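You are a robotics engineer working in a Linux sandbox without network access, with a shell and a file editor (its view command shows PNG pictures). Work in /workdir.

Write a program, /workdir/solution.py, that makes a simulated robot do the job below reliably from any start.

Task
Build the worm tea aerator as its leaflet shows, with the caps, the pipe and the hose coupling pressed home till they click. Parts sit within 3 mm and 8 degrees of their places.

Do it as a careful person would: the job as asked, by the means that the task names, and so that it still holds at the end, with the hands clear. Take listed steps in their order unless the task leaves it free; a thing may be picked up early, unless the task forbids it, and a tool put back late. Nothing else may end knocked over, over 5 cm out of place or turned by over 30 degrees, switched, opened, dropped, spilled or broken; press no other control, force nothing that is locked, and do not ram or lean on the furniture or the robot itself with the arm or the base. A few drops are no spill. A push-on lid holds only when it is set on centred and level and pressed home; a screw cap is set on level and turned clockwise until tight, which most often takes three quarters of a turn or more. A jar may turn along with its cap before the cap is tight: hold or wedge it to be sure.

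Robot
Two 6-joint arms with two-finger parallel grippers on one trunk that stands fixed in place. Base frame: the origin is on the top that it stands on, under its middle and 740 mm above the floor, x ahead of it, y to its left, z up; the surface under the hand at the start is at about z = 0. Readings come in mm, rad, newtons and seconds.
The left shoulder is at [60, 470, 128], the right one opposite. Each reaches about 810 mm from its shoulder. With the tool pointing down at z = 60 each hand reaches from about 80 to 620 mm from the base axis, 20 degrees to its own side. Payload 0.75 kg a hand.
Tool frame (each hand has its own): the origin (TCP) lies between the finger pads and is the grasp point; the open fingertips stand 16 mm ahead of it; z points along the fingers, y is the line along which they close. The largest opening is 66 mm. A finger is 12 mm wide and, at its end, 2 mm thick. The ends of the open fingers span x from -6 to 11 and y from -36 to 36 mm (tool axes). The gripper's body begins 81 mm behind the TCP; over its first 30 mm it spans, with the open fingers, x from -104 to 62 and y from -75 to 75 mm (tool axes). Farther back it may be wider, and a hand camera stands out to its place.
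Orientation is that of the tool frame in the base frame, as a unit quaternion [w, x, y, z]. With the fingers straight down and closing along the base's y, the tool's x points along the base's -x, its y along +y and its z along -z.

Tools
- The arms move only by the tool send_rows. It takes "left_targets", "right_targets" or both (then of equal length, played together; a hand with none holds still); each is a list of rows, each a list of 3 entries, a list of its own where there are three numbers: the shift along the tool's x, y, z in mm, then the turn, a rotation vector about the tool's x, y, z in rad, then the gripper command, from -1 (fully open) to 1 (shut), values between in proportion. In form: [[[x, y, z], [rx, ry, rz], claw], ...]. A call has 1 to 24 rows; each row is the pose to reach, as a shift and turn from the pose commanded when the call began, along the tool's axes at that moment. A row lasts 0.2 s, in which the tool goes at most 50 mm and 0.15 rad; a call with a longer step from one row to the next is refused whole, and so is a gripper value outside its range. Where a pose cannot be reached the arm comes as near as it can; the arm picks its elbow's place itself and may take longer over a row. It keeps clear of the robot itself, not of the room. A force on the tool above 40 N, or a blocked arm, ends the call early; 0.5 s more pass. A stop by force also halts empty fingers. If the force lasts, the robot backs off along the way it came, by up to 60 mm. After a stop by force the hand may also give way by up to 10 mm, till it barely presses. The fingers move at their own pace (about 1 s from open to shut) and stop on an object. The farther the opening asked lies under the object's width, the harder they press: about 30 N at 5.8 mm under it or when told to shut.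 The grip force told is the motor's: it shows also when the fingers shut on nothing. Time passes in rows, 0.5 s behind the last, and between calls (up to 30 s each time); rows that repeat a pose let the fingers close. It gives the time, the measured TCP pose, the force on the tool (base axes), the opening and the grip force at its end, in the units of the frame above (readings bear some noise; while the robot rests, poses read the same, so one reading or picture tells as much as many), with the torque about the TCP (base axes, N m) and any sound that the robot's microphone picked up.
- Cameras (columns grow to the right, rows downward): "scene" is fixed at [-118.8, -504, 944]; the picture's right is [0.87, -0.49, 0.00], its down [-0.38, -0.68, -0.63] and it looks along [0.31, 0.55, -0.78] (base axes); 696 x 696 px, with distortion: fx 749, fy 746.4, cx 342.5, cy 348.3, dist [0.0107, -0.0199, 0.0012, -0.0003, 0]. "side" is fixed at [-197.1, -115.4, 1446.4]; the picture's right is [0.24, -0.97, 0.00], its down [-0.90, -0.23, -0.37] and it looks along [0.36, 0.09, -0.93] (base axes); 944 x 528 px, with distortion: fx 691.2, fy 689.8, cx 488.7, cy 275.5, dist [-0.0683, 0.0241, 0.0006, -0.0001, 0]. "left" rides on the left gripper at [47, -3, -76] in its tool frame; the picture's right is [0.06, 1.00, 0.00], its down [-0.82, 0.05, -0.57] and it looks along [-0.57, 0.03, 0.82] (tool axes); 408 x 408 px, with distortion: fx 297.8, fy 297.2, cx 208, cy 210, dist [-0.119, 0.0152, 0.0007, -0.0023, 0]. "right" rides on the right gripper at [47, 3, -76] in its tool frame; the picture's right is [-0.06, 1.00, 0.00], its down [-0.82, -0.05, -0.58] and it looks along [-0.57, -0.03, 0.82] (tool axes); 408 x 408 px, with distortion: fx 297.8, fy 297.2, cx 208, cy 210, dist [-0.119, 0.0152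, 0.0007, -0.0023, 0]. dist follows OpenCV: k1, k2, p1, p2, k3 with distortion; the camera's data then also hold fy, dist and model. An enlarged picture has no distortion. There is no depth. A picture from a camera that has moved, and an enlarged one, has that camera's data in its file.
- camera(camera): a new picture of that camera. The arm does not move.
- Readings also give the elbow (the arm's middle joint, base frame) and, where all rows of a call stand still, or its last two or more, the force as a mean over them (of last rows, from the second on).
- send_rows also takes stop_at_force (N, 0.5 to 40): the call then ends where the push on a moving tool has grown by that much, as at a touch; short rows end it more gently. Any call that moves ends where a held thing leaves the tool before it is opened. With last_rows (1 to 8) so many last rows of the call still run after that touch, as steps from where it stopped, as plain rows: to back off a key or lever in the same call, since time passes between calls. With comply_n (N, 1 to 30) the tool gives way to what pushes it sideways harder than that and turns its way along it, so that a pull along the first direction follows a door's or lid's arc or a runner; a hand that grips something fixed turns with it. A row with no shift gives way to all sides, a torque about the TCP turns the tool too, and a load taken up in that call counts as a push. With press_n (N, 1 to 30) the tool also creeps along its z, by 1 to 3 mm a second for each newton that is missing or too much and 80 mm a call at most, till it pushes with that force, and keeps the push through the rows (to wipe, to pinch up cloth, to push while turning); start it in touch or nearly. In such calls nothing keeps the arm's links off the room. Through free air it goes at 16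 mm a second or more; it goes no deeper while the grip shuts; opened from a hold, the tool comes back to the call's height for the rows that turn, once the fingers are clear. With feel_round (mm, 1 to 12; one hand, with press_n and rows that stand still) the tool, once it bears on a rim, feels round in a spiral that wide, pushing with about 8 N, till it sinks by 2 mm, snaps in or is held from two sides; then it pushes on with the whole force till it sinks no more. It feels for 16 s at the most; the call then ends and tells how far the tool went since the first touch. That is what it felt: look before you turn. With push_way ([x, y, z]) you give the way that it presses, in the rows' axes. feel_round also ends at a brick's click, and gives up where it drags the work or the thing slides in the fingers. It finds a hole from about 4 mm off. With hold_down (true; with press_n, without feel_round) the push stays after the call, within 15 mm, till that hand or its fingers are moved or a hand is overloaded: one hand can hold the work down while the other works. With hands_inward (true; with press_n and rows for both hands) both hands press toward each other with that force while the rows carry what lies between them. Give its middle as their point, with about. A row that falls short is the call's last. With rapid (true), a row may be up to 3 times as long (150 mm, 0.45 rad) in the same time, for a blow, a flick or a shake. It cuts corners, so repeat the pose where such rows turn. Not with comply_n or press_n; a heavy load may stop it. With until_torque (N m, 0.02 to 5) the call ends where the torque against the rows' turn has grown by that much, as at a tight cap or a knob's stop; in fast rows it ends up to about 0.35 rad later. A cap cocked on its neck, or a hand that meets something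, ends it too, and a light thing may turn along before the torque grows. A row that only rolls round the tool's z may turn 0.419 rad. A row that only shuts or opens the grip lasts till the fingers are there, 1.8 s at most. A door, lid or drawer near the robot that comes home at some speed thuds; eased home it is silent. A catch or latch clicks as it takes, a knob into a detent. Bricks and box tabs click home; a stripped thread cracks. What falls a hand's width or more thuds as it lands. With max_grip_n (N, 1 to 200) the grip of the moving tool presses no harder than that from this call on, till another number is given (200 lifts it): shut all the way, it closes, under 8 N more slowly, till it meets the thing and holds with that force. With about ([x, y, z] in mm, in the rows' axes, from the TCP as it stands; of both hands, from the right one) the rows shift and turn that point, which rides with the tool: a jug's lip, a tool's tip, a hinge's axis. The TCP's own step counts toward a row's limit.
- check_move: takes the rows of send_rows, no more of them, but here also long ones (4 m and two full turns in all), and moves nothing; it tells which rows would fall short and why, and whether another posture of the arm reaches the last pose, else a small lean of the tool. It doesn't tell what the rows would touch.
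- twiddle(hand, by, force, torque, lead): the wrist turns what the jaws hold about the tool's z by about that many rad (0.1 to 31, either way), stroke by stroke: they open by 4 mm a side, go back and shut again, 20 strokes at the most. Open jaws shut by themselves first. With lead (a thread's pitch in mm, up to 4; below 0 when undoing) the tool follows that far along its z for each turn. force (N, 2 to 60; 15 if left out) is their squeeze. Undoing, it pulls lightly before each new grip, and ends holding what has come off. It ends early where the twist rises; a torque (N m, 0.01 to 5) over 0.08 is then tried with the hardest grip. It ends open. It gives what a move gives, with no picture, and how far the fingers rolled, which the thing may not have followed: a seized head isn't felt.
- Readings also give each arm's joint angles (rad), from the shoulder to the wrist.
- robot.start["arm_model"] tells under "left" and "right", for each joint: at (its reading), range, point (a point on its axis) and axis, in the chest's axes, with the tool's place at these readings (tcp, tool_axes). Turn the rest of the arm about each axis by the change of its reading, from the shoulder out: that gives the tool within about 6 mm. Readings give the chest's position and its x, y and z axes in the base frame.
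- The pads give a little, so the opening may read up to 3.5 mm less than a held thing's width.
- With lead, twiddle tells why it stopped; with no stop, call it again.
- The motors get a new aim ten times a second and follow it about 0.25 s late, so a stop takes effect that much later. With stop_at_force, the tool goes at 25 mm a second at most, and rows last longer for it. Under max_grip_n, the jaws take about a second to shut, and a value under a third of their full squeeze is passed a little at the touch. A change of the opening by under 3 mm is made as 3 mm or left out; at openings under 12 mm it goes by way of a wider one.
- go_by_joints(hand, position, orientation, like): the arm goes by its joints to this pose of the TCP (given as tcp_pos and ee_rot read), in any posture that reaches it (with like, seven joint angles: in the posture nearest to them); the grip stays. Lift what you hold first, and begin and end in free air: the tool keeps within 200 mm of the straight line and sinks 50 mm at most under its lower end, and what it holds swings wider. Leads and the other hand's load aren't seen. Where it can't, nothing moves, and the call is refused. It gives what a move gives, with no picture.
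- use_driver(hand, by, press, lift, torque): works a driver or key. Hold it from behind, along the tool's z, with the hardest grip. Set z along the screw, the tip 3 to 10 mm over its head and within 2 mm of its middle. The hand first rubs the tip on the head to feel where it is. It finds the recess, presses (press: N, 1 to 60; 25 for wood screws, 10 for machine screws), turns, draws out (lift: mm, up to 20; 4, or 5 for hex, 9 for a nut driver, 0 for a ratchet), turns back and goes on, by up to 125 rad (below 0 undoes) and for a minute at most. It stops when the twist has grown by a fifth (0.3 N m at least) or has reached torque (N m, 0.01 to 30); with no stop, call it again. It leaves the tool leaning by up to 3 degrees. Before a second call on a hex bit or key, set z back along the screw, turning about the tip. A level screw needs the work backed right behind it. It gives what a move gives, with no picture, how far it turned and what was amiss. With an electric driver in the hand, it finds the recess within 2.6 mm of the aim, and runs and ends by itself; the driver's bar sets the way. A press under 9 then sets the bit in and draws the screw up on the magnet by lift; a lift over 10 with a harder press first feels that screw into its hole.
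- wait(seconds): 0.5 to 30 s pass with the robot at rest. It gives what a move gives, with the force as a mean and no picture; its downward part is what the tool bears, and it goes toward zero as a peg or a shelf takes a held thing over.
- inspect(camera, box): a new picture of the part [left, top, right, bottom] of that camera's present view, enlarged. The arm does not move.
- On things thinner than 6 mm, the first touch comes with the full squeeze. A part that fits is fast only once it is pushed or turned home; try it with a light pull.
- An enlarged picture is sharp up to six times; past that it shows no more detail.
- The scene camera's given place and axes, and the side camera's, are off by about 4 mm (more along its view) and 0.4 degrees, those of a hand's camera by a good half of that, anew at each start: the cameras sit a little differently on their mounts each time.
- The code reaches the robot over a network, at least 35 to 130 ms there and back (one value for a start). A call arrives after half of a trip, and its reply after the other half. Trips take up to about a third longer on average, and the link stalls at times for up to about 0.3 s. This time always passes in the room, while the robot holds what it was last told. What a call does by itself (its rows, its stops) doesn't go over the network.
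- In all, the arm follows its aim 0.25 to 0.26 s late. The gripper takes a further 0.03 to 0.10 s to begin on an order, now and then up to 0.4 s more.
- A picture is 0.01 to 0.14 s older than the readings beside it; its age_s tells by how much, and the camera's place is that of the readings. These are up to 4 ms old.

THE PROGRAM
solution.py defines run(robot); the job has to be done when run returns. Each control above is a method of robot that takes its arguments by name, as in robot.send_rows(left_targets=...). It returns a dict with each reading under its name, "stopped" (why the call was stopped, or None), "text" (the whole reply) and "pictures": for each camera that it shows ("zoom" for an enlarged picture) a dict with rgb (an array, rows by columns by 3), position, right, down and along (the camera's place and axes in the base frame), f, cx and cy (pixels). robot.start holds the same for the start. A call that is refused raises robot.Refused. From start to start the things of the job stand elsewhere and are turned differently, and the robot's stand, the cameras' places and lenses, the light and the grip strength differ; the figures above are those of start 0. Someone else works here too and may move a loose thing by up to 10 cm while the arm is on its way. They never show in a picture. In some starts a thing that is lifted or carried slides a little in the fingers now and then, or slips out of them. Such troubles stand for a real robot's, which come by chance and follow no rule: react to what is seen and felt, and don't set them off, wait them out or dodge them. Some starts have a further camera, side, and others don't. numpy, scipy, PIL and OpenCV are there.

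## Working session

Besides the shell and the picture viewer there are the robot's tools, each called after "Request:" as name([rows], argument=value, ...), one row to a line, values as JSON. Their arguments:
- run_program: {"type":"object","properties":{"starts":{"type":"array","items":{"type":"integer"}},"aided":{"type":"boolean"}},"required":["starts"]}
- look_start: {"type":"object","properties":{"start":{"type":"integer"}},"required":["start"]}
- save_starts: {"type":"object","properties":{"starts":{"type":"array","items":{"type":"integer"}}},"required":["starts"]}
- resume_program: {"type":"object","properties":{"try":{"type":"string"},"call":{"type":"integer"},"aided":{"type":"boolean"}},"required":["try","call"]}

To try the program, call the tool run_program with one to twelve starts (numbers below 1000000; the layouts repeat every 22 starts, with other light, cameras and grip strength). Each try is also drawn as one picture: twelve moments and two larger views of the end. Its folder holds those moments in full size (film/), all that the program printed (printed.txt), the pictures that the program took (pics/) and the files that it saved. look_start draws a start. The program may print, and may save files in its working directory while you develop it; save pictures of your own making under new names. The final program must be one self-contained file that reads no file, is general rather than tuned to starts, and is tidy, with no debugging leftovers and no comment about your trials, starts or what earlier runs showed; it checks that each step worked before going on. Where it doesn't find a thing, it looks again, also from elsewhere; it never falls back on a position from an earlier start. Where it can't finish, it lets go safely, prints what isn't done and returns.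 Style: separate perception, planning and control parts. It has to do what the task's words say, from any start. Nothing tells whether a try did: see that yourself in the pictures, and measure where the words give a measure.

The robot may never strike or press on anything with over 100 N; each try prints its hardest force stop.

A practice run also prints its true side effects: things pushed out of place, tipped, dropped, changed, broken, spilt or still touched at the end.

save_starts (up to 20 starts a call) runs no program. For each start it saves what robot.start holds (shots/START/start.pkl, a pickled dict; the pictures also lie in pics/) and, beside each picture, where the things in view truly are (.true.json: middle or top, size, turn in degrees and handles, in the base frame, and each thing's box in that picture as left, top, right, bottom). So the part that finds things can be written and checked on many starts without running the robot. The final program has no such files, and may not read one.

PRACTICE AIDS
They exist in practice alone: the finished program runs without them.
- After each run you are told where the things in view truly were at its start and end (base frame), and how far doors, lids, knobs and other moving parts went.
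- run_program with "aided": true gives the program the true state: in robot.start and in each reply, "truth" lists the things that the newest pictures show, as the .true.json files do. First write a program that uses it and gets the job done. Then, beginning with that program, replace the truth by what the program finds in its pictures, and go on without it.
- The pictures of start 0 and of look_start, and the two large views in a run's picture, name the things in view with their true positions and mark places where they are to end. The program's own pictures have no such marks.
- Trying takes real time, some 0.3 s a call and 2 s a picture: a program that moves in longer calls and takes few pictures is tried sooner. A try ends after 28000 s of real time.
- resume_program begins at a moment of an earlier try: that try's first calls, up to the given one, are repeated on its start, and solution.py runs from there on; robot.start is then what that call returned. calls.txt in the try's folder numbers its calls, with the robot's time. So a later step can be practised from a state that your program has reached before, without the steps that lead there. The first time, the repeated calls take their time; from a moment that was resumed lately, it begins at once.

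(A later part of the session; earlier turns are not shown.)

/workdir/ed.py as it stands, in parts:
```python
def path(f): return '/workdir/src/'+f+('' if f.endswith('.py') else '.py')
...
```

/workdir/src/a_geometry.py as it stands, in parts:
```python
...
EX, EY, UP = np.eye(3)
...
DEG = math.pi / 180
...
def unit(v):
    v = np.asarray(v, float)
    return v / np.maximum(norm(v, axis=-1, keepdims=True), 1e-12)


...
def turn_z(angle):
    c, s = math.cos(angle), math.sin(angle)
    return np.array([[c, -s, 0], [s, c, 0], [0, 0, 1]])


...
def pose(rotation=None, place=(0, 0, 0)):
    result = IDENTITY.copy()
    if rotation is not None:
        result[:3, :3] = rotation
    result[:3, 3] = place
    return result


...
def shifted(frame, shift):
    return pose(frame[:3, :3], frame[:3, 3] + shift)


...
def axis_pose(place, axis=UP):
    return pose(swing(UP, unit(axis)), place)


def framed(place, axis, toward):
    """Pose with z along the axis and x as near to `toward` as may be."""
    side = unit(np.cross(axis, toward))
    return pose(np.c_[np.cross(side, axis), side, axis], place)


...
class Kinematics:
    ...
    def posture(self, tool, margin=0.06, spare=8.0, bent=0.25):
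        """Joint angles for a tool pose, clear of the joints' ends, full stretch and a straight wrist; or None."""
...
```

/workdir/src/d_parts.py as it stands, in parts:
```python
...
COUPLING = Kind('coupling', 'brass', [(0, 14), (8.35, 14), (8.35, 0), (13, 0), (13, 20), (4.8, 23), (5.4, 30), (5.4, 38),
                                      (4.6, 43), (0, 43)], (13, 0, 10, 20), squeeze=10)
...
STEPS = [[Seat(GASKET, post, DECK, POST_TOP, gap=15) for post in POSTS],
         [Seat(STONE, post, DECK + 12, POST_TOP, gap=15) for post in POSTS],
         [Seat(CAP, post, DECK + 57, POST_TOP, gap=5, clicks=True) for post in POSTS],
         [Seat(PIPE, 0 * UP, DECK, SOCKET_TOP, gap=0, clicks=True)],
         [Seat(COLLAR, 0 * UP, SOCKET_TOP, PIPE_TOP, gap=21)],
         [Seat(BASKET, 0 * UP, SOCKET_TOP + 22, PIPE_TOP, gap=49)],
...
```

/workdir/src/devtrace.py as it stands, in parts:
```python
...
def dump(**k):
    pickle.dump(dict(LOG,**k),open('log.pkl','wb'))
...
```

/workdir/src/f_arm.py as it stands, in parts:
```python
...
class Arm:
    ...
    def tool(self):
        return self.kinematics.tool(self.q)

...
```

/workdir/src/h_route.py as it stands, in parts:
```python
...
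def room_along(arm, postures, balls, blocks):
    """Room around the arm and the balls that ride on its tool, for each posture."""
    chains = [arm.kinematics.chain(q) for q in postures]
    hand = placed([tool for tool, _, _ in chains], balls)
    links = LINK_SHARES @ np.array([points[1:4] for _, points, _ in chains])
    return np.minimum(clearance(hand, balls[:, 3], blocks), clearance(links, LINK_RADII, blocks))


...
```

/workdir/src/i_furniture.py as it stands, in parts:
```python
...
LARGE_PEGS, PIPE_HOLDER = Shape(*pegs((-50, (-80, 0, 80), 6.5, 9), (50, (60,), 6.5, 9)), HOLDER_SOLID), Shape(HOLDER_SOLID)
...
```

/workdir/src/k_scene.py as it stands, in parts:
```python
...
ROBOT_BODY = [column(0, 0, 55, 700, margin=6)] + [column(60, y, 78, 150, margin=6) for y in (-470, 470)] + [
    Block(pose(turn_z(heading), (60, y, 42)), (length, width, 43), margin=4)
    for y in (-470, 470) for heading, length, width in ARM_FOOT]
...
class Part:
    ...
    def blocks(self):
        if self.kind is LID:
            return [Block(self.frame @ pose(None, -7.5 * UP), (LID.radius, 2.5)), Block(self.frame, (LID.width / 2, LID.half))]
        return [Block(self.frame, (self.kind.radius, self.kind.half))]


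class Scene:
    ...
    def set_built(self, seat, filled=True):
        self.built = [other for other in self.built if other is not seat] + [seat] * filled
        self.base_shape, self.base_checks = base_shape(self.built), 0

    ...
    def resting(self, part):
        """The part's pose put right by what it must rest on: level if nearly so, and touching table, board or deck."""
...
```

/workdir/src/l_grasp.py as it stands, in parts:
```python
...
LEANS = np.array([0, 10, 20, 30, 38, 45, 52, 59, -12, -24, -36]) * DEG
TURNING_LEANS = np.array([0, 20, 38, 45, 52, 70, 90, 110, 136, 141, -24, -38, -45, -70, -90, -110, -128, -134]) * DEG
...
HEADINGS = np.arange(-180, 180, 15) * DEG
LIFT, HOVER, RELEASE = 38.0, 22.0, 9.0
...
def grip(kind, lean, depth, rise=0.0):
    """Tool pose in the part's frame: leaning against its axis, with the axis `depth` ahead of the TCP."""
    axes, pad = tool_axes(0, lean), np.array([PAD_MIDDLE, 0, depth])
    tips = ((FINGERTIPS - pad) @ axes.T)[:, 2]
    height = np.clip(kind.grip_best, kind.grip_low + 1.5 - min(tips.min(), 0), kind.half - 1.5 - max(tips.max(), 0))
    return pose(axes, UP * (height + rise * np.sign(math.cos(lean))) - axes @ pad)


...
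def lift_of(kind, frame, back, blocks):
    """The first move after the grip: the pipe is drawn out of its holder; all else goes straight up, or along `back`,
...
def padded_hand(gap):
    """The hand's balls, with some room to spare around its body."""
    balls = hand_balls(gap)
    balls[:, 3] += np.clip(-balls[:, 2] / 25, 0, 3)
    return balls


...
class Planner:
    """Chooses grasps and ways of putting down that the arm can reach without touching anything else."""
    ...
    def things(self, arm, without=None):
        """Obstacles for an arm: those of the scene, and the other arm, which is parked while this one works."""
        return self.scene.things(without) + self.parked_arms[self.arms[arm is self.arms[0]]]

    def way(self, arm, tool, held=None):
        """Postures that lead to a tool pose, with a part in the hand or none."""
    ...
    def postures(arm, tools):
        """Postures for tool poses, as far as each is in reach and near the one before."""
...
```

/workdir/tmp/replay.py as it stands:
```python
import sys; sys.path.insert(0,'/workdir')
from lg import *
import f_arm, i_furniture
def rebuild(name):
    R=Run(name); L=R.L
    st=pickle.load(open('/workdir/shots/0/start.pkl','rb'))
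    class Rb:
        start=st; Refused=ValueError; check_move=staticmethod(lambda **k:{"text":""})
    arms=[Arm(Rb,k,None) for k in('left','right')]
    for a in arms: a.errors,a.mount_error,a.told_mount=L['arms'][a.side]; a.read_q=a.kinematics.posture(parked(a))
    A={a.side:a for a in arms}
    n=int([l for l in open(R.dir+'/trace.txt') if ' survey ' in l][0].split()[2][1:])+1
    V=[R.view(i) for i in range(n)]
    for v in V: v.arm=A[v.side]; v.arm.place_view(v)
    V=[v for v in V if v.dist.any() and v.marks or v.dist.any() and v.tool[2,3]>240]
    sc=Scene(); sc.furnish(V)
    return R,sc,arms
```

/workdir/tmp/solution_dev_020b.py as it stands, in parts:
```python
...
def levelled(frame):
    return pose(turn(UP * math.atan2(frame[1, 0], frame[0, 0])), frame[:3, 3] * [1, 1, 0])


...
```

```bash
cd /workdir && cat > tmp/dbg86.py <<'EOF'
import sys; sys.path.insert(0,'/workdir/tmp')
from replay import *
import l_grasp
R,sc,arms=rebuild('034_start86')
L=R.L
# base frame from the last base mark
for e in L['views'][:119][::-1]:
    m=[m for m in e['marks'] if m[0]=='base']
    if m: sc.base=levelled(m[-1][1]); break
print(sc.base[:3,3]); 
for st in STEPS[:7]:
    for s in st: sc.set_built(s)
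for b in sc.boards: print(b.frame[:3,3], math.degrees(math.atan2(b.frame[1,0],b.frame[0,0])))
pickle.dump(dict(base=sc.base,leaf=sc.leaflets,pots=sc.pots,boards=[(b.frame,b.pegs is LARGE_PEGS) for b in sc.boards]),open('/workdir/tmp/scene86.pkl','wb'))
P=Planner(sc,arms); arm=arms[1]
part=Part(COUPLING,axis_pose(np.array([200.5,-396,14.5]),unit(np.array([.77,-.635,.065])))); sc.loose=[part]
kind=COUPLING; rest=sc.resting(part); print(rest)
floors=sc.floors(); things=[b for b in P.things(arm,part) if b not in ROBOT_BODY]; own=Part(kind,rest).blocks()
frames=[framed(rest[:3,3],rest[:3,2],-UP)@pose(turn_z(h)) for h in HEADINGS]
for lean in sorted(set(list(LEANS)+list(TURNING_LEANS))):
    for h,frame in zip(HEADINGS,frames):
        hold=grip(kind,lean,9); tool=frame@hold
        if not(tool[2,2]<-0.5 and abs(tool[2,1])<0.5): continue
        q=arm.kinematics.posture(tool)
        if q is None: print('lean %d h %d: no posture'%(lean/DEG,h/DEG)); continue
        back=unit(0.25*UP-tool[:3,2]); way=P.postures(arm,[shifted(tool,back*d) for d in np.linspace(0,kind.stand_off,5)])
        hand=padded_hand(kind.width+13)
        lf=lift_of(kind,frame,back,things+floors)
        lifted=P.postures(arm,[tool,shifted(tool,UP*LIFT)])
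        print('lean %d h %d q'%(round(lean/DEG),round(h/DEG)),q.round(2),'way',len(way),'floor %.1f'%room_along(arm,way[:1],hand,floors)[0],'body',room_along(arm,way+lifted[1:],hand,ROBOT_BODY).round(0),'things %.1f'%room_along(arm,way,hand,things).min(),'own %.1f'%room_along(arm,way,hand,own).min(),'slant ok',abs(lf[2]-LIFT)>1e-6)
EOF
python3 tmp/dbg86.py
```

```text
[326.03 -40.64   0.  ]
[315.81 239.27   0.  ] -0.12755995901085473
[ 308.18 -345.93    0.  ] 1.5766653372546304
[[   0.4     0.49    0.77  200.5 ]
 [   0.49    0.6    -0.64 -396.  ]
 [  -0.77    0.64    0.     13.  ]
 [   0.      0.      0.      1.  ]]
lean -134 h -180 q [ 1.47 -0.06  2.74 -0.72  1.08 -0.43] way 5 floor -0.4 body [-29. -20. -19. -18. -17. -17.] things 25.0 own 6.6 slant ok False
lean -134 h -165 q [ 1.61 -0.11  2.85 -0.84  1.03 -0.05] way 5 floor -0.4 body [-43. -39. -34. -33. -32. -35.] things 25.0 own 6.0 slant ok False
lean -134 h -150 q [ 1.81 -0.06  2.93 -0.96  1.04  0.41] way 5 floor -4.7 body [-53. -53. -52. -48. -46. -48.] things 25.0 own 5.5 slant ok False
lean -134 h 150 q [ 1.29  0.18  2.52 -0.54  1.27 -0.98] way 5 floor -4.7 body [ 1.  8. 11. 15. 19.  6.] things 25.0 own 5.5 slant ok False
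lean -134 h 165 q [ 1.36  0.05  2.63 -0.62  1.16 -0.74] way 5 floor -1.3 body [-15.  -7.  -4.  -2.   1.  -5.] things 25.0 own 6.0 slant ok False
lean -128 h -180 q [ 1.38 -0.15  2.76 -0.69  1.02 -0.56] way 5 floor -0.3 body [-21. -19. -19. -17. -13. -17.] things 25.0 own 6.7 slant ok False
lean -128 h -165 q [ 1.54 -0.24  2.88 -0.83  0.97 -0.17] way 5 floor -0.5 body [-39. -39. -39. -39. -39. -38.] things 25.0 own 6.1 slant ok False
lean -128 h -150 q [ 1.77 -0.22  2.98 -0.98  0.99  0.33] way 5 floor -4.8 body [-53. -55. -57. -58. -57. -53.] things 25.0 own 5.5 slant ok False
lean -128 h 150 q [ 1.22  0.13  2.51 -0.49  1.24 -1.07] way 5 floor -4.8 body [ 7. 11. 15. 18. 23.  8.] things 25.0 own 5.5 slant ok False
lean -128 h 165 q [ 1.28 -0.02  2.63 -0.57  1.12 -0.85] way 5 floor -1.2 body [-7. -4. -2.  0.  4. -3.] things 25.0 own 6.1 slant ok False
lean -110 h -180 q [ 1.04 -0.38  2.77 -0.46  0.86 -1.09] way 5 floor -1.1 body [-19. -18. -17. -17. -17. -18.] things 25.0 own 6.8 slant ok False
lean -110 h -165 q [ 1.12 -0.59  2.93 -0.62  0.73 -0.83] way 5 floor -0.4 body [-39. -42. -44. -46. -47. -39.] things 25.0 own 6.3 slant ok False
lean -110 h -150: no posture
lean -110 h 150 q [ 0.98  0.03  2.48 -0.32  1.19 -1.36] way 5 floor -4.7 body [10. 14. 18. 22. 25. 10.] things 25.0 own 5.7 slant ok False
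lean -110 h 165 q [ 1.   -0.17  2.62 -0.37  1.02 -1.25] way 5 floor -1.7 body [-3. -0.  4.  8. 12.  3.] things 25.0 own 6.3 slant ok False
lean -90 h -180 q [ 0.57 -0.41  2.73  0.    0.82 -1.89] way 5 floor -0.6 body [-18. -16. -13. -10.  -7.  -9.] things 25.0 own 6.8 slant ok False
lean -90 h -165 q [ 0.4  -0.62  2.89  0.2   0.65 -2.19] way 5 floor 0.5 body [-32. -34. -36. -38. -35. -32.] things 25.0 own 6.5 slant ok False
lean -90 h -150 q [ 0.03 -0.79  3.03  0.68  0.64 -2.92] way 5 floor -3.9 body [-48. -51. -54. -57. -59. -48.] things 25.0 own 6.0 slant ok False
lean -90 h 150 q [ 0.69  0.02  2.44 -0.1   1.2  -1.7 ] way 5 floor -5.3 body [10. 15. 19. 24. 25. 10.] things 15.4 own 6.0 slant ok False
lean -90 h 165 q [ 0.65 -0.19  2.58 -0.07  1.01 -1.76] way 5 floor -1.8 body [-1.  3.  7. 11. 14.  5.] things 25.0 own 6.5 slant ok False
lean -70 h -180 q [ 0.2  -0.23  2.64  0.32  0.98 -2.47] way 5 floor -0.2 body [-11.  -8.  -5.  -0.   4.  -5.] things 25.0 own 6.8 slant ok False
lean -70 h -165 q [-0.01 -0.34  2.77  0.54  0.91 -2.89] way 5 floor -0.4 body [-21. -20. -17. -14.  -9. -14.] things 25.0 own 6.3 slant ok False
lean -70 h -150 q [-0.31 -0.33  2.87  0.77  0.94  2.85] way 5 floor -4.7 body [-36. -34. -30. -25. -21.] things 25.0 own 5.7 slant ok False
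lean -70 h 150 q [ 0.43  0.1   2.38  0.11  1.27 -1.99] way 5 floor -6.3 body [10. 15. 20. 24. 25. 10.] things 11.0 own 5.7 slant ok False
lean -70 h 165 q [ 0.34 -0.08  2.51  0.19  1.11 -2.19] way 5 floor -3.7 body [ 2.  6. 10. 14. 18.  6.] things 24.6 own 6.3 slant ok False
lean -45 h -180 q [-0.05  0.11  2.5   0.46  1.25 -2.81] way 5 floor -0.7 body [ 5.  9. 13. 17. 21.  5.] things 16.7 own 6.6 slant ok False
lean -45 h -165: no posture
lean -45 h -150 q [-0.34  0.12  2.63  0.66  1.21  2.76] way 5 floor -4.7 body [-11.  -8.  -5.   1.   4.  -6.] things 21.4 own 5.5 slant ok False
lean -45 h 150 q [ 0.16  0.28  2.32  0.3   1.42 -2.26] way 5 floor -9.6 body [10. 15. 21. 25. 25. 10.] things 10.9 own 5.5 slant ok False
lean -45 h 165 q [ 0.07  0.18  2.41  0.37  1.32 -2.52] way 5 floor -4.9 body [ 9. 12. 16. 21. 25.  9.] things 14.1 own 6.0 slant ok False
lean -38 h -180 q [-0.09  0.21  2.45  0.48  1.32 -2.87] way 5 floor -1.1 body [ 6. 10. 14. 18. 24.  6.] things 10.8 own 6.6 slant ok False
lean -38 h -165: no posture
lean -38 h -150 q [-0.33  0.22  2.57  0.63  1.28  2.75] way 5 floor -5.1 body [ 1.  5.  9. 12. 16.  1.] things 14.3 own 5.4 slant ok False
lean -38 h 150 q [ 0.09  0.35  2.3   0.35  1.47 -2.32] way 5 floor -11.0 body [10. 15. 21. 25. 25. 10.] things 7.3 own 5.4 slant ok False
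lean -38 h 165 q [ 0.01  0.26  2.38  0.4   1.38 -2.58] way 5 floor -6.0 body [ 9. 13. 17. 22. 25.  9.] things 9.0 own 6.0 slant ok False
lean -36 h -180 q [-0.1   0.24  2.44  0.48  1.34 -2.88] way 5 floor -1.3 body [ 6. 10. 14. 19. 25.  6.] things 9.8 own 6.6 slant ok False
lean -36 h -165: no posture
lean -36 h -150 q [-0.32  0.25  2.55  0.63  1.3   2.75] way 5 floor -7.2 body [ 2.  7. 11. 15. 19.  2.] things 12.8 own 5.4 slant ok False
lean -36 h 150 q [ 0.07  0.37  2.3   0.36  1.48 -2.33] way 5 floor -11.2 body [10. 14. 21. 25. 25. 10.] things 7.0 own 5.4 slant ok False
lean -36 h 165 q [-0.    0.29  2.37  0.41  1.4  -2.59] way 5 floor -6.3 body [ 9. 13. 17. 22. 25.  9.] things 8.4 own 6.0 slant ok False
lean 38 h -30 q [0.08 0.36 2.3  0.34 1.46 0.82] way 5 floor -12.3 body [10. 15. 21. 25. 25. 10.] things 11.1 own 5.4 slant ok False
lean 38 h -15 q [0.   0.28 2.38 0.4  1.38 0.56] way 5 floor -10.2 body [ 9. 13. 17. 22. 25.  9.] things 13.5 own 6.0 slant ok False
lean 38 h 0 q [-0.09  0.22  2.45  0.48  1.31  0.27] way 5 floor -7.7 body [ 6. 10. 14. 18. 24.  6.] things 15.5 own 6.6 slant ok False
lean 38 h 15 q [-0.2   0.21  2.51  0.56  1.28 -0.05] way 5 floor -10.2 body [ 4.  8. 12. 16. 21.  4.] things 18.9 own 6.0 slant ok False
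lean 38 h 30 q [-0.32  0.24  2.56  0.64  1.28 -0.39] way 5 floor -12.3 body [ 2.  6. 10. 13. 17.  2.] things 22.7 own 5.4 slant ok False
lean 45 h -30 q [0.15 0.29 2.32 0.29 1.42 0.87] way 5 floor -9.9 body [10. 15. 21. 25. 25. 10.] things 11.1 own 5.5 slant ok False
lean 45 h -15 q [0.06 0.19 2.41 0.37 1.32 0.62] way 5 floor -5.1 body [ 9. 12. 16. 21. 25.  9.] things 19.9 own 6.0 slant ok False
lean 45 h 0 q [-0.05  0.12  2.49  0.46  1.24  0.32] way 5 floor -0.8 body [ 5.  9. 13. 17. 21.  5.] things 22.4 own 6.6 slant ok False
lean 45 h 15 q [-0.19  0.1   2.57  0.57  1.2  -0.02] way 5 floor -0.3 body [ 2.  6.  9. 13. 17.  2.] things 25.0 own 6.0 slant ok False
lean 45 h 30 q [-0.34  0.13  2.62  0.67  1.2  -0.39] way 5 floor -4.7 body [-5. -2.  1.  4.  7. -5.] things 25.0 own 5.5 slant ok False
lean 52 h -30 q [0.21 0.23 2.33 0.25 1.37 0.94] way 5 floor -8.5 body [10. 15. 20. 25. 25. 10.] things 10.6 own 5.5 slant ok False
lean 52 h -15 q [0.12 0.11 2.44 0.33 1.25 0.69] way 5 floor -4.0 body [ 8. 12. 16. 20. 24.  8.] things 22.8 own 6.1 slant ok False
lean 52 h 0 q [-0.01  0.02  2.53  0.44  1.17  0.39] way 5 floor -1.0 body [ 3.  7. 11. 15. 19.  3.] things 25.0 own 6.7 slant ok False
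lean 52 h 15 q [-0.16 -0.02  2.62  0.57  1.12  0.03] way 5 floor -0.5 body [-6. -2.  2.  5.  9. -2.] things 25.0 own 6.1 slant ok False
lean 52 h 30 q [-0.34  0.02  2.69  0.7   1.12 -0.38] way 5 floor -4.8 body [-15. -13. -11.  -9.  -5. -11.] things 25.0 own 5.5 slant ok False
lean 59 h -30 q [0.29 0.18 2.35 0.19 1.33 1.01] way 5 floor -7.1 body [10. 15. 20. 25. 25. 10.] things 10.7 own 5.6 slant ok False
lean 59 h -15 q [0.19 0.04 2.47 0.28 1.2  0.78] way 5 floor -3.8 body [ 7. 11. 15. 19. 23.  7.] things 23.4 own 6.1 slant ok False
lean 59 h 0 q [ 0.05 -0.07  2.58  0.4   1.09  0.47] way 5 floor -0.9 body [-1.  2.  6. 10. 14.  0.] things 25.0 own 6.7 slant ok False
lean 59 h 15 q [-0.13 -0.13  2.68  0.57  1.04  0.09] way 5 floor -0.5 body [-15.  -8.  -6.  -2.   2.  -6.] things 25.0 own 6.1 slant ok False
lean 59 h 30 q [-0.34 -0.1   2.76  0.73  1.05 -0.36] way 5 floor -4.8 body [-26. -25. -24. -17. -14. -17.] things 25.0 own 5.6 slant ok False
lean 70 h -30 q [0.41 0.1  2.38 0.1  1.27 1.14] way 5 floor -6.5 body [10. 15. 20. 24. 25. 10.] things 11.1 own 5.7 slant ok False
lean 70 h -15 q [ 0.32 -0.07  2.51  0.18  1.11  0.94] way 5 floor -3.8 body [ 2.  6. 10. 14. 18.  6.] things 24.4 own 6.3 slant ok False
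lean 70 h 0 q [ 0.18 -0.22  2.64  0.32  0.98  0.66] way 5 floor -0.3 body [-11.  -8.  -4.   1.   5.  -4.] things 25.0 own 6.8 slant ok False
lean 70 h 15 q [-0.03 -0.32  2.76  0.54  0.91  0.24] way 5 floor -0.4 body [-22. -20. -17. -13.  -9. -13.] things 25.0 own 6.3 slant ok False
lean 70 h 30 q [-0.31 -0.31  2.86  0.78  0.93 -0.3 ] way 5 floor -4.7 body [-37. -31. -29. -24. -22. -21.] things 25.0 own 5.7 slant ok False
lean 90 h -30 q [ 0.68  0.02  2.43 -0.11  1.2   1.43] way 5 floor -5.3 body [10. 15. 19. 24. 25. 10.] things 14.9 own 6.0 slant ok False
lean 90 h -15 q [ 0.63 -0.19  2.58 -0.08  1.01  1.37] way 5 floor -1.8 body [-1.  3.  7. 11. 14.  5.] things 25.0 own 6.5 slant ok False
lean 90 h 0 q [ 0.54 -0.41  2.73 -0.    0.82  1.23] way 5 floor -0.6 body [-18. -16. -13.  -9.  -6.  -8.] things 25.0 own 6.8 slant ok False
lean 90 h 15 q [ 0.37 -0.61  2.88  0.21  0.65  0.91] way 5 floor 0.5 body [-30. -32. -34. -36. -35. -30.] things 25.0 own 6.5 slant ok False
lean 90 h 30 q [-0.01 -0.76  3.03  0.7   0.65  0.16] way 5 floor -3.9 body [-45. -48. -51. -54. -56. -45.] things 25.0 own 6.0 slant ok False
lean 110 h -30 q [ 0.96  0.03  2.48 -0.33  1.2   1.77] way 5 floor -4.7 body [10. 14. 18. 22. 25. 10.] things 24.4 own 5.7 slant ok False
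lean 110 h -15 q [ 0.98 -0.18  2.62 -0.38  1.02  1.88] way 5 floor -1.8 body [-3. -0.  4.  8. 12.  3.] things 25.0 own 6.3 slant ok False
lean 110 h 0 q [ 1.02 -0.39  2.77 -0.46  0.86  2.03] way 5 floor -1.0 body [-19. -18. -18. -17. -17. -17.] things 25.0 own 6.8 slant ok False
lean 110 h 15 q [ 1.09 -0.6   2.93 -0.61  0.73  2.27] way 5 floor -0.4 body [-40. -42. -44. -46. -46. -40.] things 25.0 own 6.3 slant ok False
lean 110 h 29: no posture
lean 136 h -30 q [ 1.31  0.19  2.52 -0.56  1.28  2.18] way 5 floor -4.7 body [ 1.  7. 11. 14. 18.  6.] things 25.0 own 5.5 slant ok False
lean 136 h -15 q [ 1.37  0.06  2.63 -0.64  1.18  2.43] way 5 floor -1.3 body [-15.  -7.  -4.  -2.  -0.  -5.] things 25.0 own 6.0 slant ok False
lean 136 h 0 q [ 1.48 -0.04  2.74 -0.73  1.1   2.73] way 5 floor -0.3 body [-29. -20. -19. -18. -17. -18.] things 25.0 own 6.6 slant ok False
lean 136 h 14: no posture
lean 136 h 30 q [ 1.82 -0.04  2.93 -0.94  1.06 -2.72] way 5 floor -4.7 body [-53. -53. -52. -47. -45. -48.] things 25.0 own 5.5 slant ok False
lean 141 h -30 q [ 1.36  0.23  2.52 -0.6   1.3   2.25] way 5 floor -4.5 body [-6.  1.  8. 11. 14.  3.] things 25.0 own 5.4 slant ok False
lean 141 h -15 q [ 1.43  0.13  2.62 -0.66  1.21  2.51] way 5 floor -1.5 body [-22. -14.  -6.  -4.  -2.  -9.] things 25.0 own 6.0 slant ok False
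lean 141 h 0 q [ 1.53  0.05  2.72 -0.75  1.15  2.81] way 5 floor -0.0 body [-33. -28. -20. -18. -17. -18.] things 25.0 own 6.6 slant ok False
lean 141 h 14: no posture
lean 141 h 30 q [ 1.83  0.07  2.88 -0.92  1.1  -2.68] way 5 floor -4.5 body [-49. -52. -45. -44. -40. -43.] things 25.0 own 5.4 slant ok False
```

```bash
cd /workdir && for d in runs/02[0-9]_* runs/03[0-9]_*; do [ -f $d/trace.txt ] || continue; s=${d##*start}; grep -H " take " $d/trace.txt | awk -v l=$((s%22)) -v d=$(basename $d) '{c=0; for(i=1;i<=NF;i++) if($i=="cost") c=$(i+1); if (c>3.0 || /NO PLAN/) {sub(/.* take /,""); print "L" l, d, $0}}' | head -4; done | sort -V | cut -c1-150
```

```text
L1 021_start45 stone [504.45 395.45  14.2 ] [ 1.   -0.07  0.01] left lean 52.00 cost 5.03 
L1 022_start67 stone [503.47 395.62  14.94] [ 1.   -0.07  0.01] left lean 52.00 cost 5.05 
L2 021_start46 cap [173.19 144.31   8.51] [ 0.01 -0.   -1.  ] right lean -134.00 cost 5.01 staging
L2 021_start46 cap [ 140.61 -180.3    11.62] [-1.    0.01  0.  ] right lean 45.00 cost 3.14 
L4 020_start4 coupling [123.13 -84.94  12.66] [0.37 0.93 0.01] right lean 59.00 cost 4.95 
L4 020_start4 coupling [ 201.53 -167.31   21.94] [-0.02  1.   -0.  ] right lean 52.00 cost 4.26 
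L4 020_start4 pipe [ 385.1  -137.04    8.  ] [ 0.64 -0.77  0.  ] right lean 90.00 cost 3.51 staging
L4 022_start48 coupling [ 192.95 -167.04   22.54] [ 0.  1. -0.] right lean 52.00 cost 3.75 
L5 022_start71 coupling [ 312.95 -427.36   21.42] [-0.74 -0.67  0.03] right lean 52.00 cost 3.56 
L6 020_start28 cap [119.59 179.82  12.58] [-0.98 -0.2   0.  ] left lean 45.00 cost 3.14 
L6 020_start28 cap [250.79 403.59   8.84] [-0.01 -0.   -1.  ] left lean 136.00 cost 5.11 staging
L6 021_start50 cap [119.39 179.82  12.15] [-0.98 -0.2   0.01] left lean 45.00 cost 3.14 
L6 021_start50 cap [251.11 403.37   8.26] [-0.  0. -1.] left lean 136.00 cost 5.11 staging
L6 032_start72 cap [120.28 180.11  12.33] [-0.98 -0.2   0.  ] left lean 45.00 cost 3.14 
L6 032_start72 cap [251.18 403.71   8.54] [-0.01 -0.   -1.  ] left lean 136.00 cost 5.11 staging
L7 021_start51 stone [462.29 237.55  14.59] [1.   0.06 0.  ] left lean 52.00 cost 4.39 
L8 020_start30 cap [170.02 210.34   9.77] [-0.01  0.   -1.  ] right lean -128.00 cost 4.97 staging
L8 020_start30 cap [  98.77 -180.37   12.25] [-0.93 -0.37  0.  ] right lean 45.00 cost 3.28 
L8 020_start30 stone [440.73 279.35  13.84] [ 1.   -0.06  0.  ] left lean 45.00 cost 3.56 
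L8 022_start74 cap [172.82 211.31   8.51] [ 0.03  0.01 -1.  ] right lean -128.00 cost 4.96 staging
L8 022_start74 cap [  99.85 -179.22   12.37] [-0.93 -0.37 -0.  ] right lean 45.00 cost 3.28 
L8 022_start74 stone [440.56 279.15  14.13] [-1.    0.06  0.  ] left lean 45.00 cost 3.36 
L8 032_start52 cap [173.27 211.55   8.54] [ 0.01  0.   -1.  ] right lean -128.00 cost 4.95 staging
L8 032_start52 cap [ 101.44 -178.96   12.04] [-0.93 -0.38 -0.01] right lean 45.00 cost 3.28 
L8 032_start52 stone [440.99 280.38  14.09] [-1.    0.06  0.  ] left lean 45.00 cost 3.54 
L10 020_start32 cap [176.41 441.72   8.5 ] [0.02 0.   1.  ] left lean -24.00 cost 4.29 
L10 020_start32 cap [177.1  442.05   8.14] [ 0.01 -0.    1.  ] NO PLAN staging
L10 020_start32 collar [ 224.97 -148.8    16.76] [0.16 0.99 0.02] right lean 52.00 cost 4.67 
L10 020_start32 stone [407.27 285.45  12.69] [1.   0.03 0.  ] left lean 52.00 cost 3.36 
L10 022_start76 cap [176.93 441.2    8.53] [0.02 0.01 1.  ] left lean -24.00 cost 4.20 
L10 022_start76 cap [177.36 440.86   8.45] [ 0.01 -0.    1.  ] NO PLAN staging
L10 022_start76 collar [ 225.54 -148.98   13.96] [0.17 0.99 0.01] right lean 52.00 cost 4.68 
L10 022_start76 stone [407.17 284.75  12.95] [1.   0.04 0.  ] left lean 52.00 cost 3.27 
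L10 029_start32 cap [176.47 441.53   8.5 ] [ 0.02 -0.    1.  ] left lean -24.00 cost 4.27 
L10 029_start32 cap [176.88 442.52   7.81] [ 0.01 -0.    1.  ] NO PLAN staging
L10 029_start32 cap [176.93 442.54   7.94] [ 0.02 -0.01  1.  ] NO PLAN staging
L10 029_start32 cap [177.12 442.54   7.78] [ 0.02 -0.01  1.  ] NO PLAN staging
L10 032_start54 cap [176.57 440.77   8.52] [ 0.02 -0.01  1.  ] left lean -24.00 cost 4.24 
L10 032_start54 collar [ 224.57 -149.97   16.02] [0.17 0.99 0.02] right lean 52.00 cost 4.65 
L10 032_start54 collar [ 225.08 -150.35   16.25] [-0.18 -0.98  0.01] right lean 90.00 cost 3.35 staging
L10 032_start54 stone [407.17 284.09  12.62] [-1.   -0.04  0.02] left lean 52.00 cost 3.34 
L10 032_start98 cap [176.52 441.12   8.52] [ 0.01 -0.    1.  ] left lean -24.00 cost 4.26 
L10 032_start98 collar [ 224.88 -148.99   16.59] [0.18 0.98 0.01] right lean 52.00 cost 4.64 
L10 032_start98 stone [407.11 285.05  13.  ] [1.   0.04 0.  ] left lean 52.00 cost 3.34 
L14 020_start14 coupling [ 418.83 -336.9    13.15] [-0.79  0.61 -0.  ] right lean 52.00 cost 3.09 
L14 020_start58 cap [159.33 138.3   12.81] [0.96 0.29 0.01] left lean 45.00 cost 3.37 
L14 020_start58 cap [254.26 394.03  11.17] [-0.97  0.25  0.01] left lean -90.00 cost 4.20 staging
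L14 020_start58 coupling [ 417.77 -338.59   14.51] [-0.79  0.61 -0.  ] right lean 52.00 cost 3.10 
L14 022_start80 cap [159.52 138.64  12.83] [0.96 0.29 0.01] left lean 45.00 cost 3.37 
L14 022_start80 cap [252.5  395.22  11.97] [-0.97  0.25 -0.  ] left lean -90.00 cost 4.20 staging
L14 022_start80 coupling [ 418.9  -337.18   14.86] [-0.79  0.61  0.01] right lean 45.00 cost 3.68 
L15 021_start59 cap [172.02 119.5    9.02] [-0.   -0.01 -1.  ] left lean 136.00 cost 4.10 staging
L15 032_start81 cap [171.71 120.61   8.5 ] [ 0.   -0.01 -1.  ] left lean 136.00 cost 4.10 staging
L16 020_start38 cap [181.62 452.07  18.44] [ 0.   -0.01  1.  ] left lean -24.00 cost 5.20 
L16 022_start82 cap [181.41 452.24  18.35] [ 0.   -0.01  1.  ] left lean -24.00 cost 5.20 
L16 032_start60 cap [181.41 451.66  18.17] [0.01 0.   1.  ] left lean -24.00 cost 5.19 
L17 021_start61 coupling [ 334.59 -409.04   15.23] [0.3  0.95 0.13] right lean 136.00 cost 4.82 staging
L18 021_start62 cap [139.16 160.91  12.09] [-1.    0.01  0.01] left lean 45.00 cost 3.24 
L18 021_start62 cap [172.35 208.37   6.55] [ 0. -0. -1.] left lean 136.00 cost 5.15 staging
L18 032_start84 cap [171.68 207.71   7.78] [ 0. -0. -1.] right lean -128.00 cost 5.13 staging
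L18 032_start84 cap [ 140.32 -120.57   11.42] [-0.84 -0.53  0.01] right lean 45.00 cost 3.52 
L19 021_start63 stone [508.61 294.4   14.11] [ 1.   -0.09  0.01] left lean 52.00 cost 4.06 
L19 022_start85 stone [507.58 294.05  14.22] [ 1.   -0.09  0.  ] left lean 52.00 cost 4.07 
L20 034_start42 cap [200.   294.02  11.89] [-0.96 -0.27 -0.04] left lean 45.00 cost 4.16 
L20 034_start64 cap [199.47 294.46  12.09] [-0.96 -0.27 -0.03] left lean 45.00 cost 4.27 
L20 034_start86 cap [199.69 293.91  12.56] [-0.96 -0.28 -0.04] left lean 45.00 cost 4.06 
L20 034_start86 coupling [ 200.63 -395.68   14.38] [ 0.77 -0.63  0.06] NO PLAN staging
L20 034_start86 coupling [ 200.63 -396.02   14.98] [ 0.77 -0.63  0.07] NO PLAN staging
L20 034_start86 coupling [ 200.77 -396.05   15.25] [ 0.77 -0.63  0.07] NO PLAN staging
```

```bash
cd /workdir && for l in $(seq 0 21); do echo -n "L$l: "; for d in runs/01[5-9]_* runs/02[0-9]_* runs/03[0-9]_*; do [ -f $d/log.pkl ] || continue; s=${d##*start}; [ $((s%22)) = $l ] && grep -q " survey " $d/trace.txt 2>/dev/null && echo -n "$(basename $d) "; done; echo; done; nproc; free -g | head -2
```

```text
L0: 015_start0 016_start0 021_start66 032_start88 
L1: 016_start23 021_start45 022_start67 
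L2: 015_start2 016_start2 019_start24 021_start46 
L3: 015_start3 020_start25 022_start69 032_start47 
L4: 016_start26 019_start4 020_start26 020_start4 021_start48 022_start48 
L5: 016_start27 018_start27 019_start49 022_start71 
L6: 016_start28 020_start28 021_start50 032_start72 
L7: 016_start29 021_start51 022_start73 
L8: 015_start8 020_start30 022_start74 032_start52 
L9: 016_start31 019_start53 022_start75 
L10: 020_start32 022_start76 029_start32 032_start54 032_start98 
L11: 016_start33 021_start55 032_start77 
L12: 016_start34 021_start56 032_start78 
L13: 016_start35 019_start35 019_start57 020_start35 022_start79 
L14: 015_start14 016_start14 019_start14 019_start36 020_start14 020_start58 022_start80 
L15: 019_start37 021_start59 032_start81 
L16: 015_start16 020_start38 022_start82 032_start60 
L17: 019_start39 021_start61 032_start83 
L18: 019_start40 021_start62 032_start84 
L19: 019_start41 021_start63 022_start85 
L20: 034_start42 034_start64 034_start86 
L21: 
2
               total        used        free      shared  buff/cache   available
Mem:               3           0           3           0           0           3
```

```bash
cd /workdir && for d in runs/02[0-2]_* runs/03[0-9]_*; do [ -f $d/trace.txt ] || continue; grep -q FAULT $d/trace.txt && continue; grep -H "TROUBLE" $d/trace.txt | grep -v "no coupling can" | sed 's/runs\///; s/\/trace.txt:/ /' | cut -c1-130 | head -5; done; ls -d runs/02[0-2]_* runs/03[24]_* | wc -l
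```

```text
020_start25  284.4 c158 v53 TROUBLE Trouble the stone has moved
020_start25  371.3 c205 v66 TROUBLE Missing the stone is not where it was
020_start25  815.9 c434 v114 TROUBLE NoWay no clear way
020_start30  852.0 c439 v111 TROUBLE NoWay no clear way
020_start32  153.0 c85 v33 TROUBLE Trouble the gasket has slid in the fingers
021_start45  187.7 c104 v35 TROUBLE Trouble the gasket has slid in the fingers
021_start45  661.8 c364 v98 TROUBLE Trouble the cap has moved
021_start45  705.5 c388 v104 TROUBLE Missing the cap is not where it was
021_start48  693.6 c378 v102 TROUBLE Trouble the collar has moved
021_start48  699.4 c380 v103 TROUBLE Missing the collar is not where it was
021_start48  797.6 c422 v114 TROUBLE NoWay no clear way
021_start48  797.6 c422 v114 TROUBLE NoWay no clear way
021_start48  797.6 c422 v114 TROUBLE NoWay no clear way
021_start50  358.6 c198 v57 TROUBLE Slip stopped in row 11 (left hand): the held thing left the tool; the commanded pose is now th
021_start50  870.7 c463 v113 TROUBLE Lost the base is not where it was
021_start50  878.1 c467 v115 TROUBLE Trouble the basket has slid in the fingers
021_start51  170.1 c96 v34 TROUBLE Trouble the gasket has slid in the fingers
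021_start51  486.8 c275 v79 TROUBLE Trouble the stone has moved
021_start55  447.9 c250 v69 TROUBLE Slip stopped in row 13 (left hand): the held thing left the tool; the commanded pose is now th
021_start55  480.9 c267 v72 TROUBLE Slip stopped in row 8 (left hand): the held thing left the tool; the commanded pose is now the
021_start56  190.0 c106 v36 TROUBLE Trouble the gasket has moved
021_start59  190.2 c108 v36 TROUBLE Trouble the gasket has slid in the fingers
021_start61  503.9 c281 v82 TROUBLE Trouble the cap has moved
021_start61  588.7 c327 v93 TROUBLE Missing the cap is not where it was
021_start63  156.7 c87 v32 TROUBLE Trouble the gasket has slid in the fingers
021_start63  200.1 c112 v37 TROUBLE Trouble the gasket has slid in the fingers
021_start63  770.5 c395 v105 TROUBLE Trouble the cap has moved
021_start63  773.8 c397 v106 TROUBLE Missing the cap is not where it was
022_start67  566.0 c295 v81 TROUBLE Trouble the cap has moved
022_start67  656.7 c344 v92 TROUBLE Missing the cap is not where it was
022_start69  372.7 c209 v66 TROUBLE Trouble the stone has slid in the fingers
022_start73  370.9 c210 v66 TROUBLE Trouble the stone has moved
022_start73  373.0 c212 v67 TROUBLE Missing the stone is not where it was
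022_start74  299.0 c153 v51 TROUBLE Trouble the stone has moved
022_start80  258.5 c140 v44 TROUBLE Slip stopped in row 9 (left hand): the held thing left the tool; the commanded pose is now the
022_start80  915.1 c483 v123 TROUBLE Trouble the coupling has moved
022_start80  921.5 c486 v124 TROUBLE Missing the coupling is not where it was
032_start47  149.9 c87 v34 TROUBLE Missing the gasket is not where it was
032_start78  287.5 c157 v50 TROUBLE Trouble the gasket has moved
032_start78  289.7 c159 v51 TROUBLE Missing the gasket is not where it was
032_start84  589.4 c308 v87 TROUBLE Trouble the cap has moved
032_start84  596.6 c310 v88 TROUBLE Missing the cap is not where it was
032_start88  235.7 c131 v45 TROUBLE Trouble the gasket has moved
032_start88  238.0 c133 v46 TROUBLE Missing the gasket is not where it was
49
```

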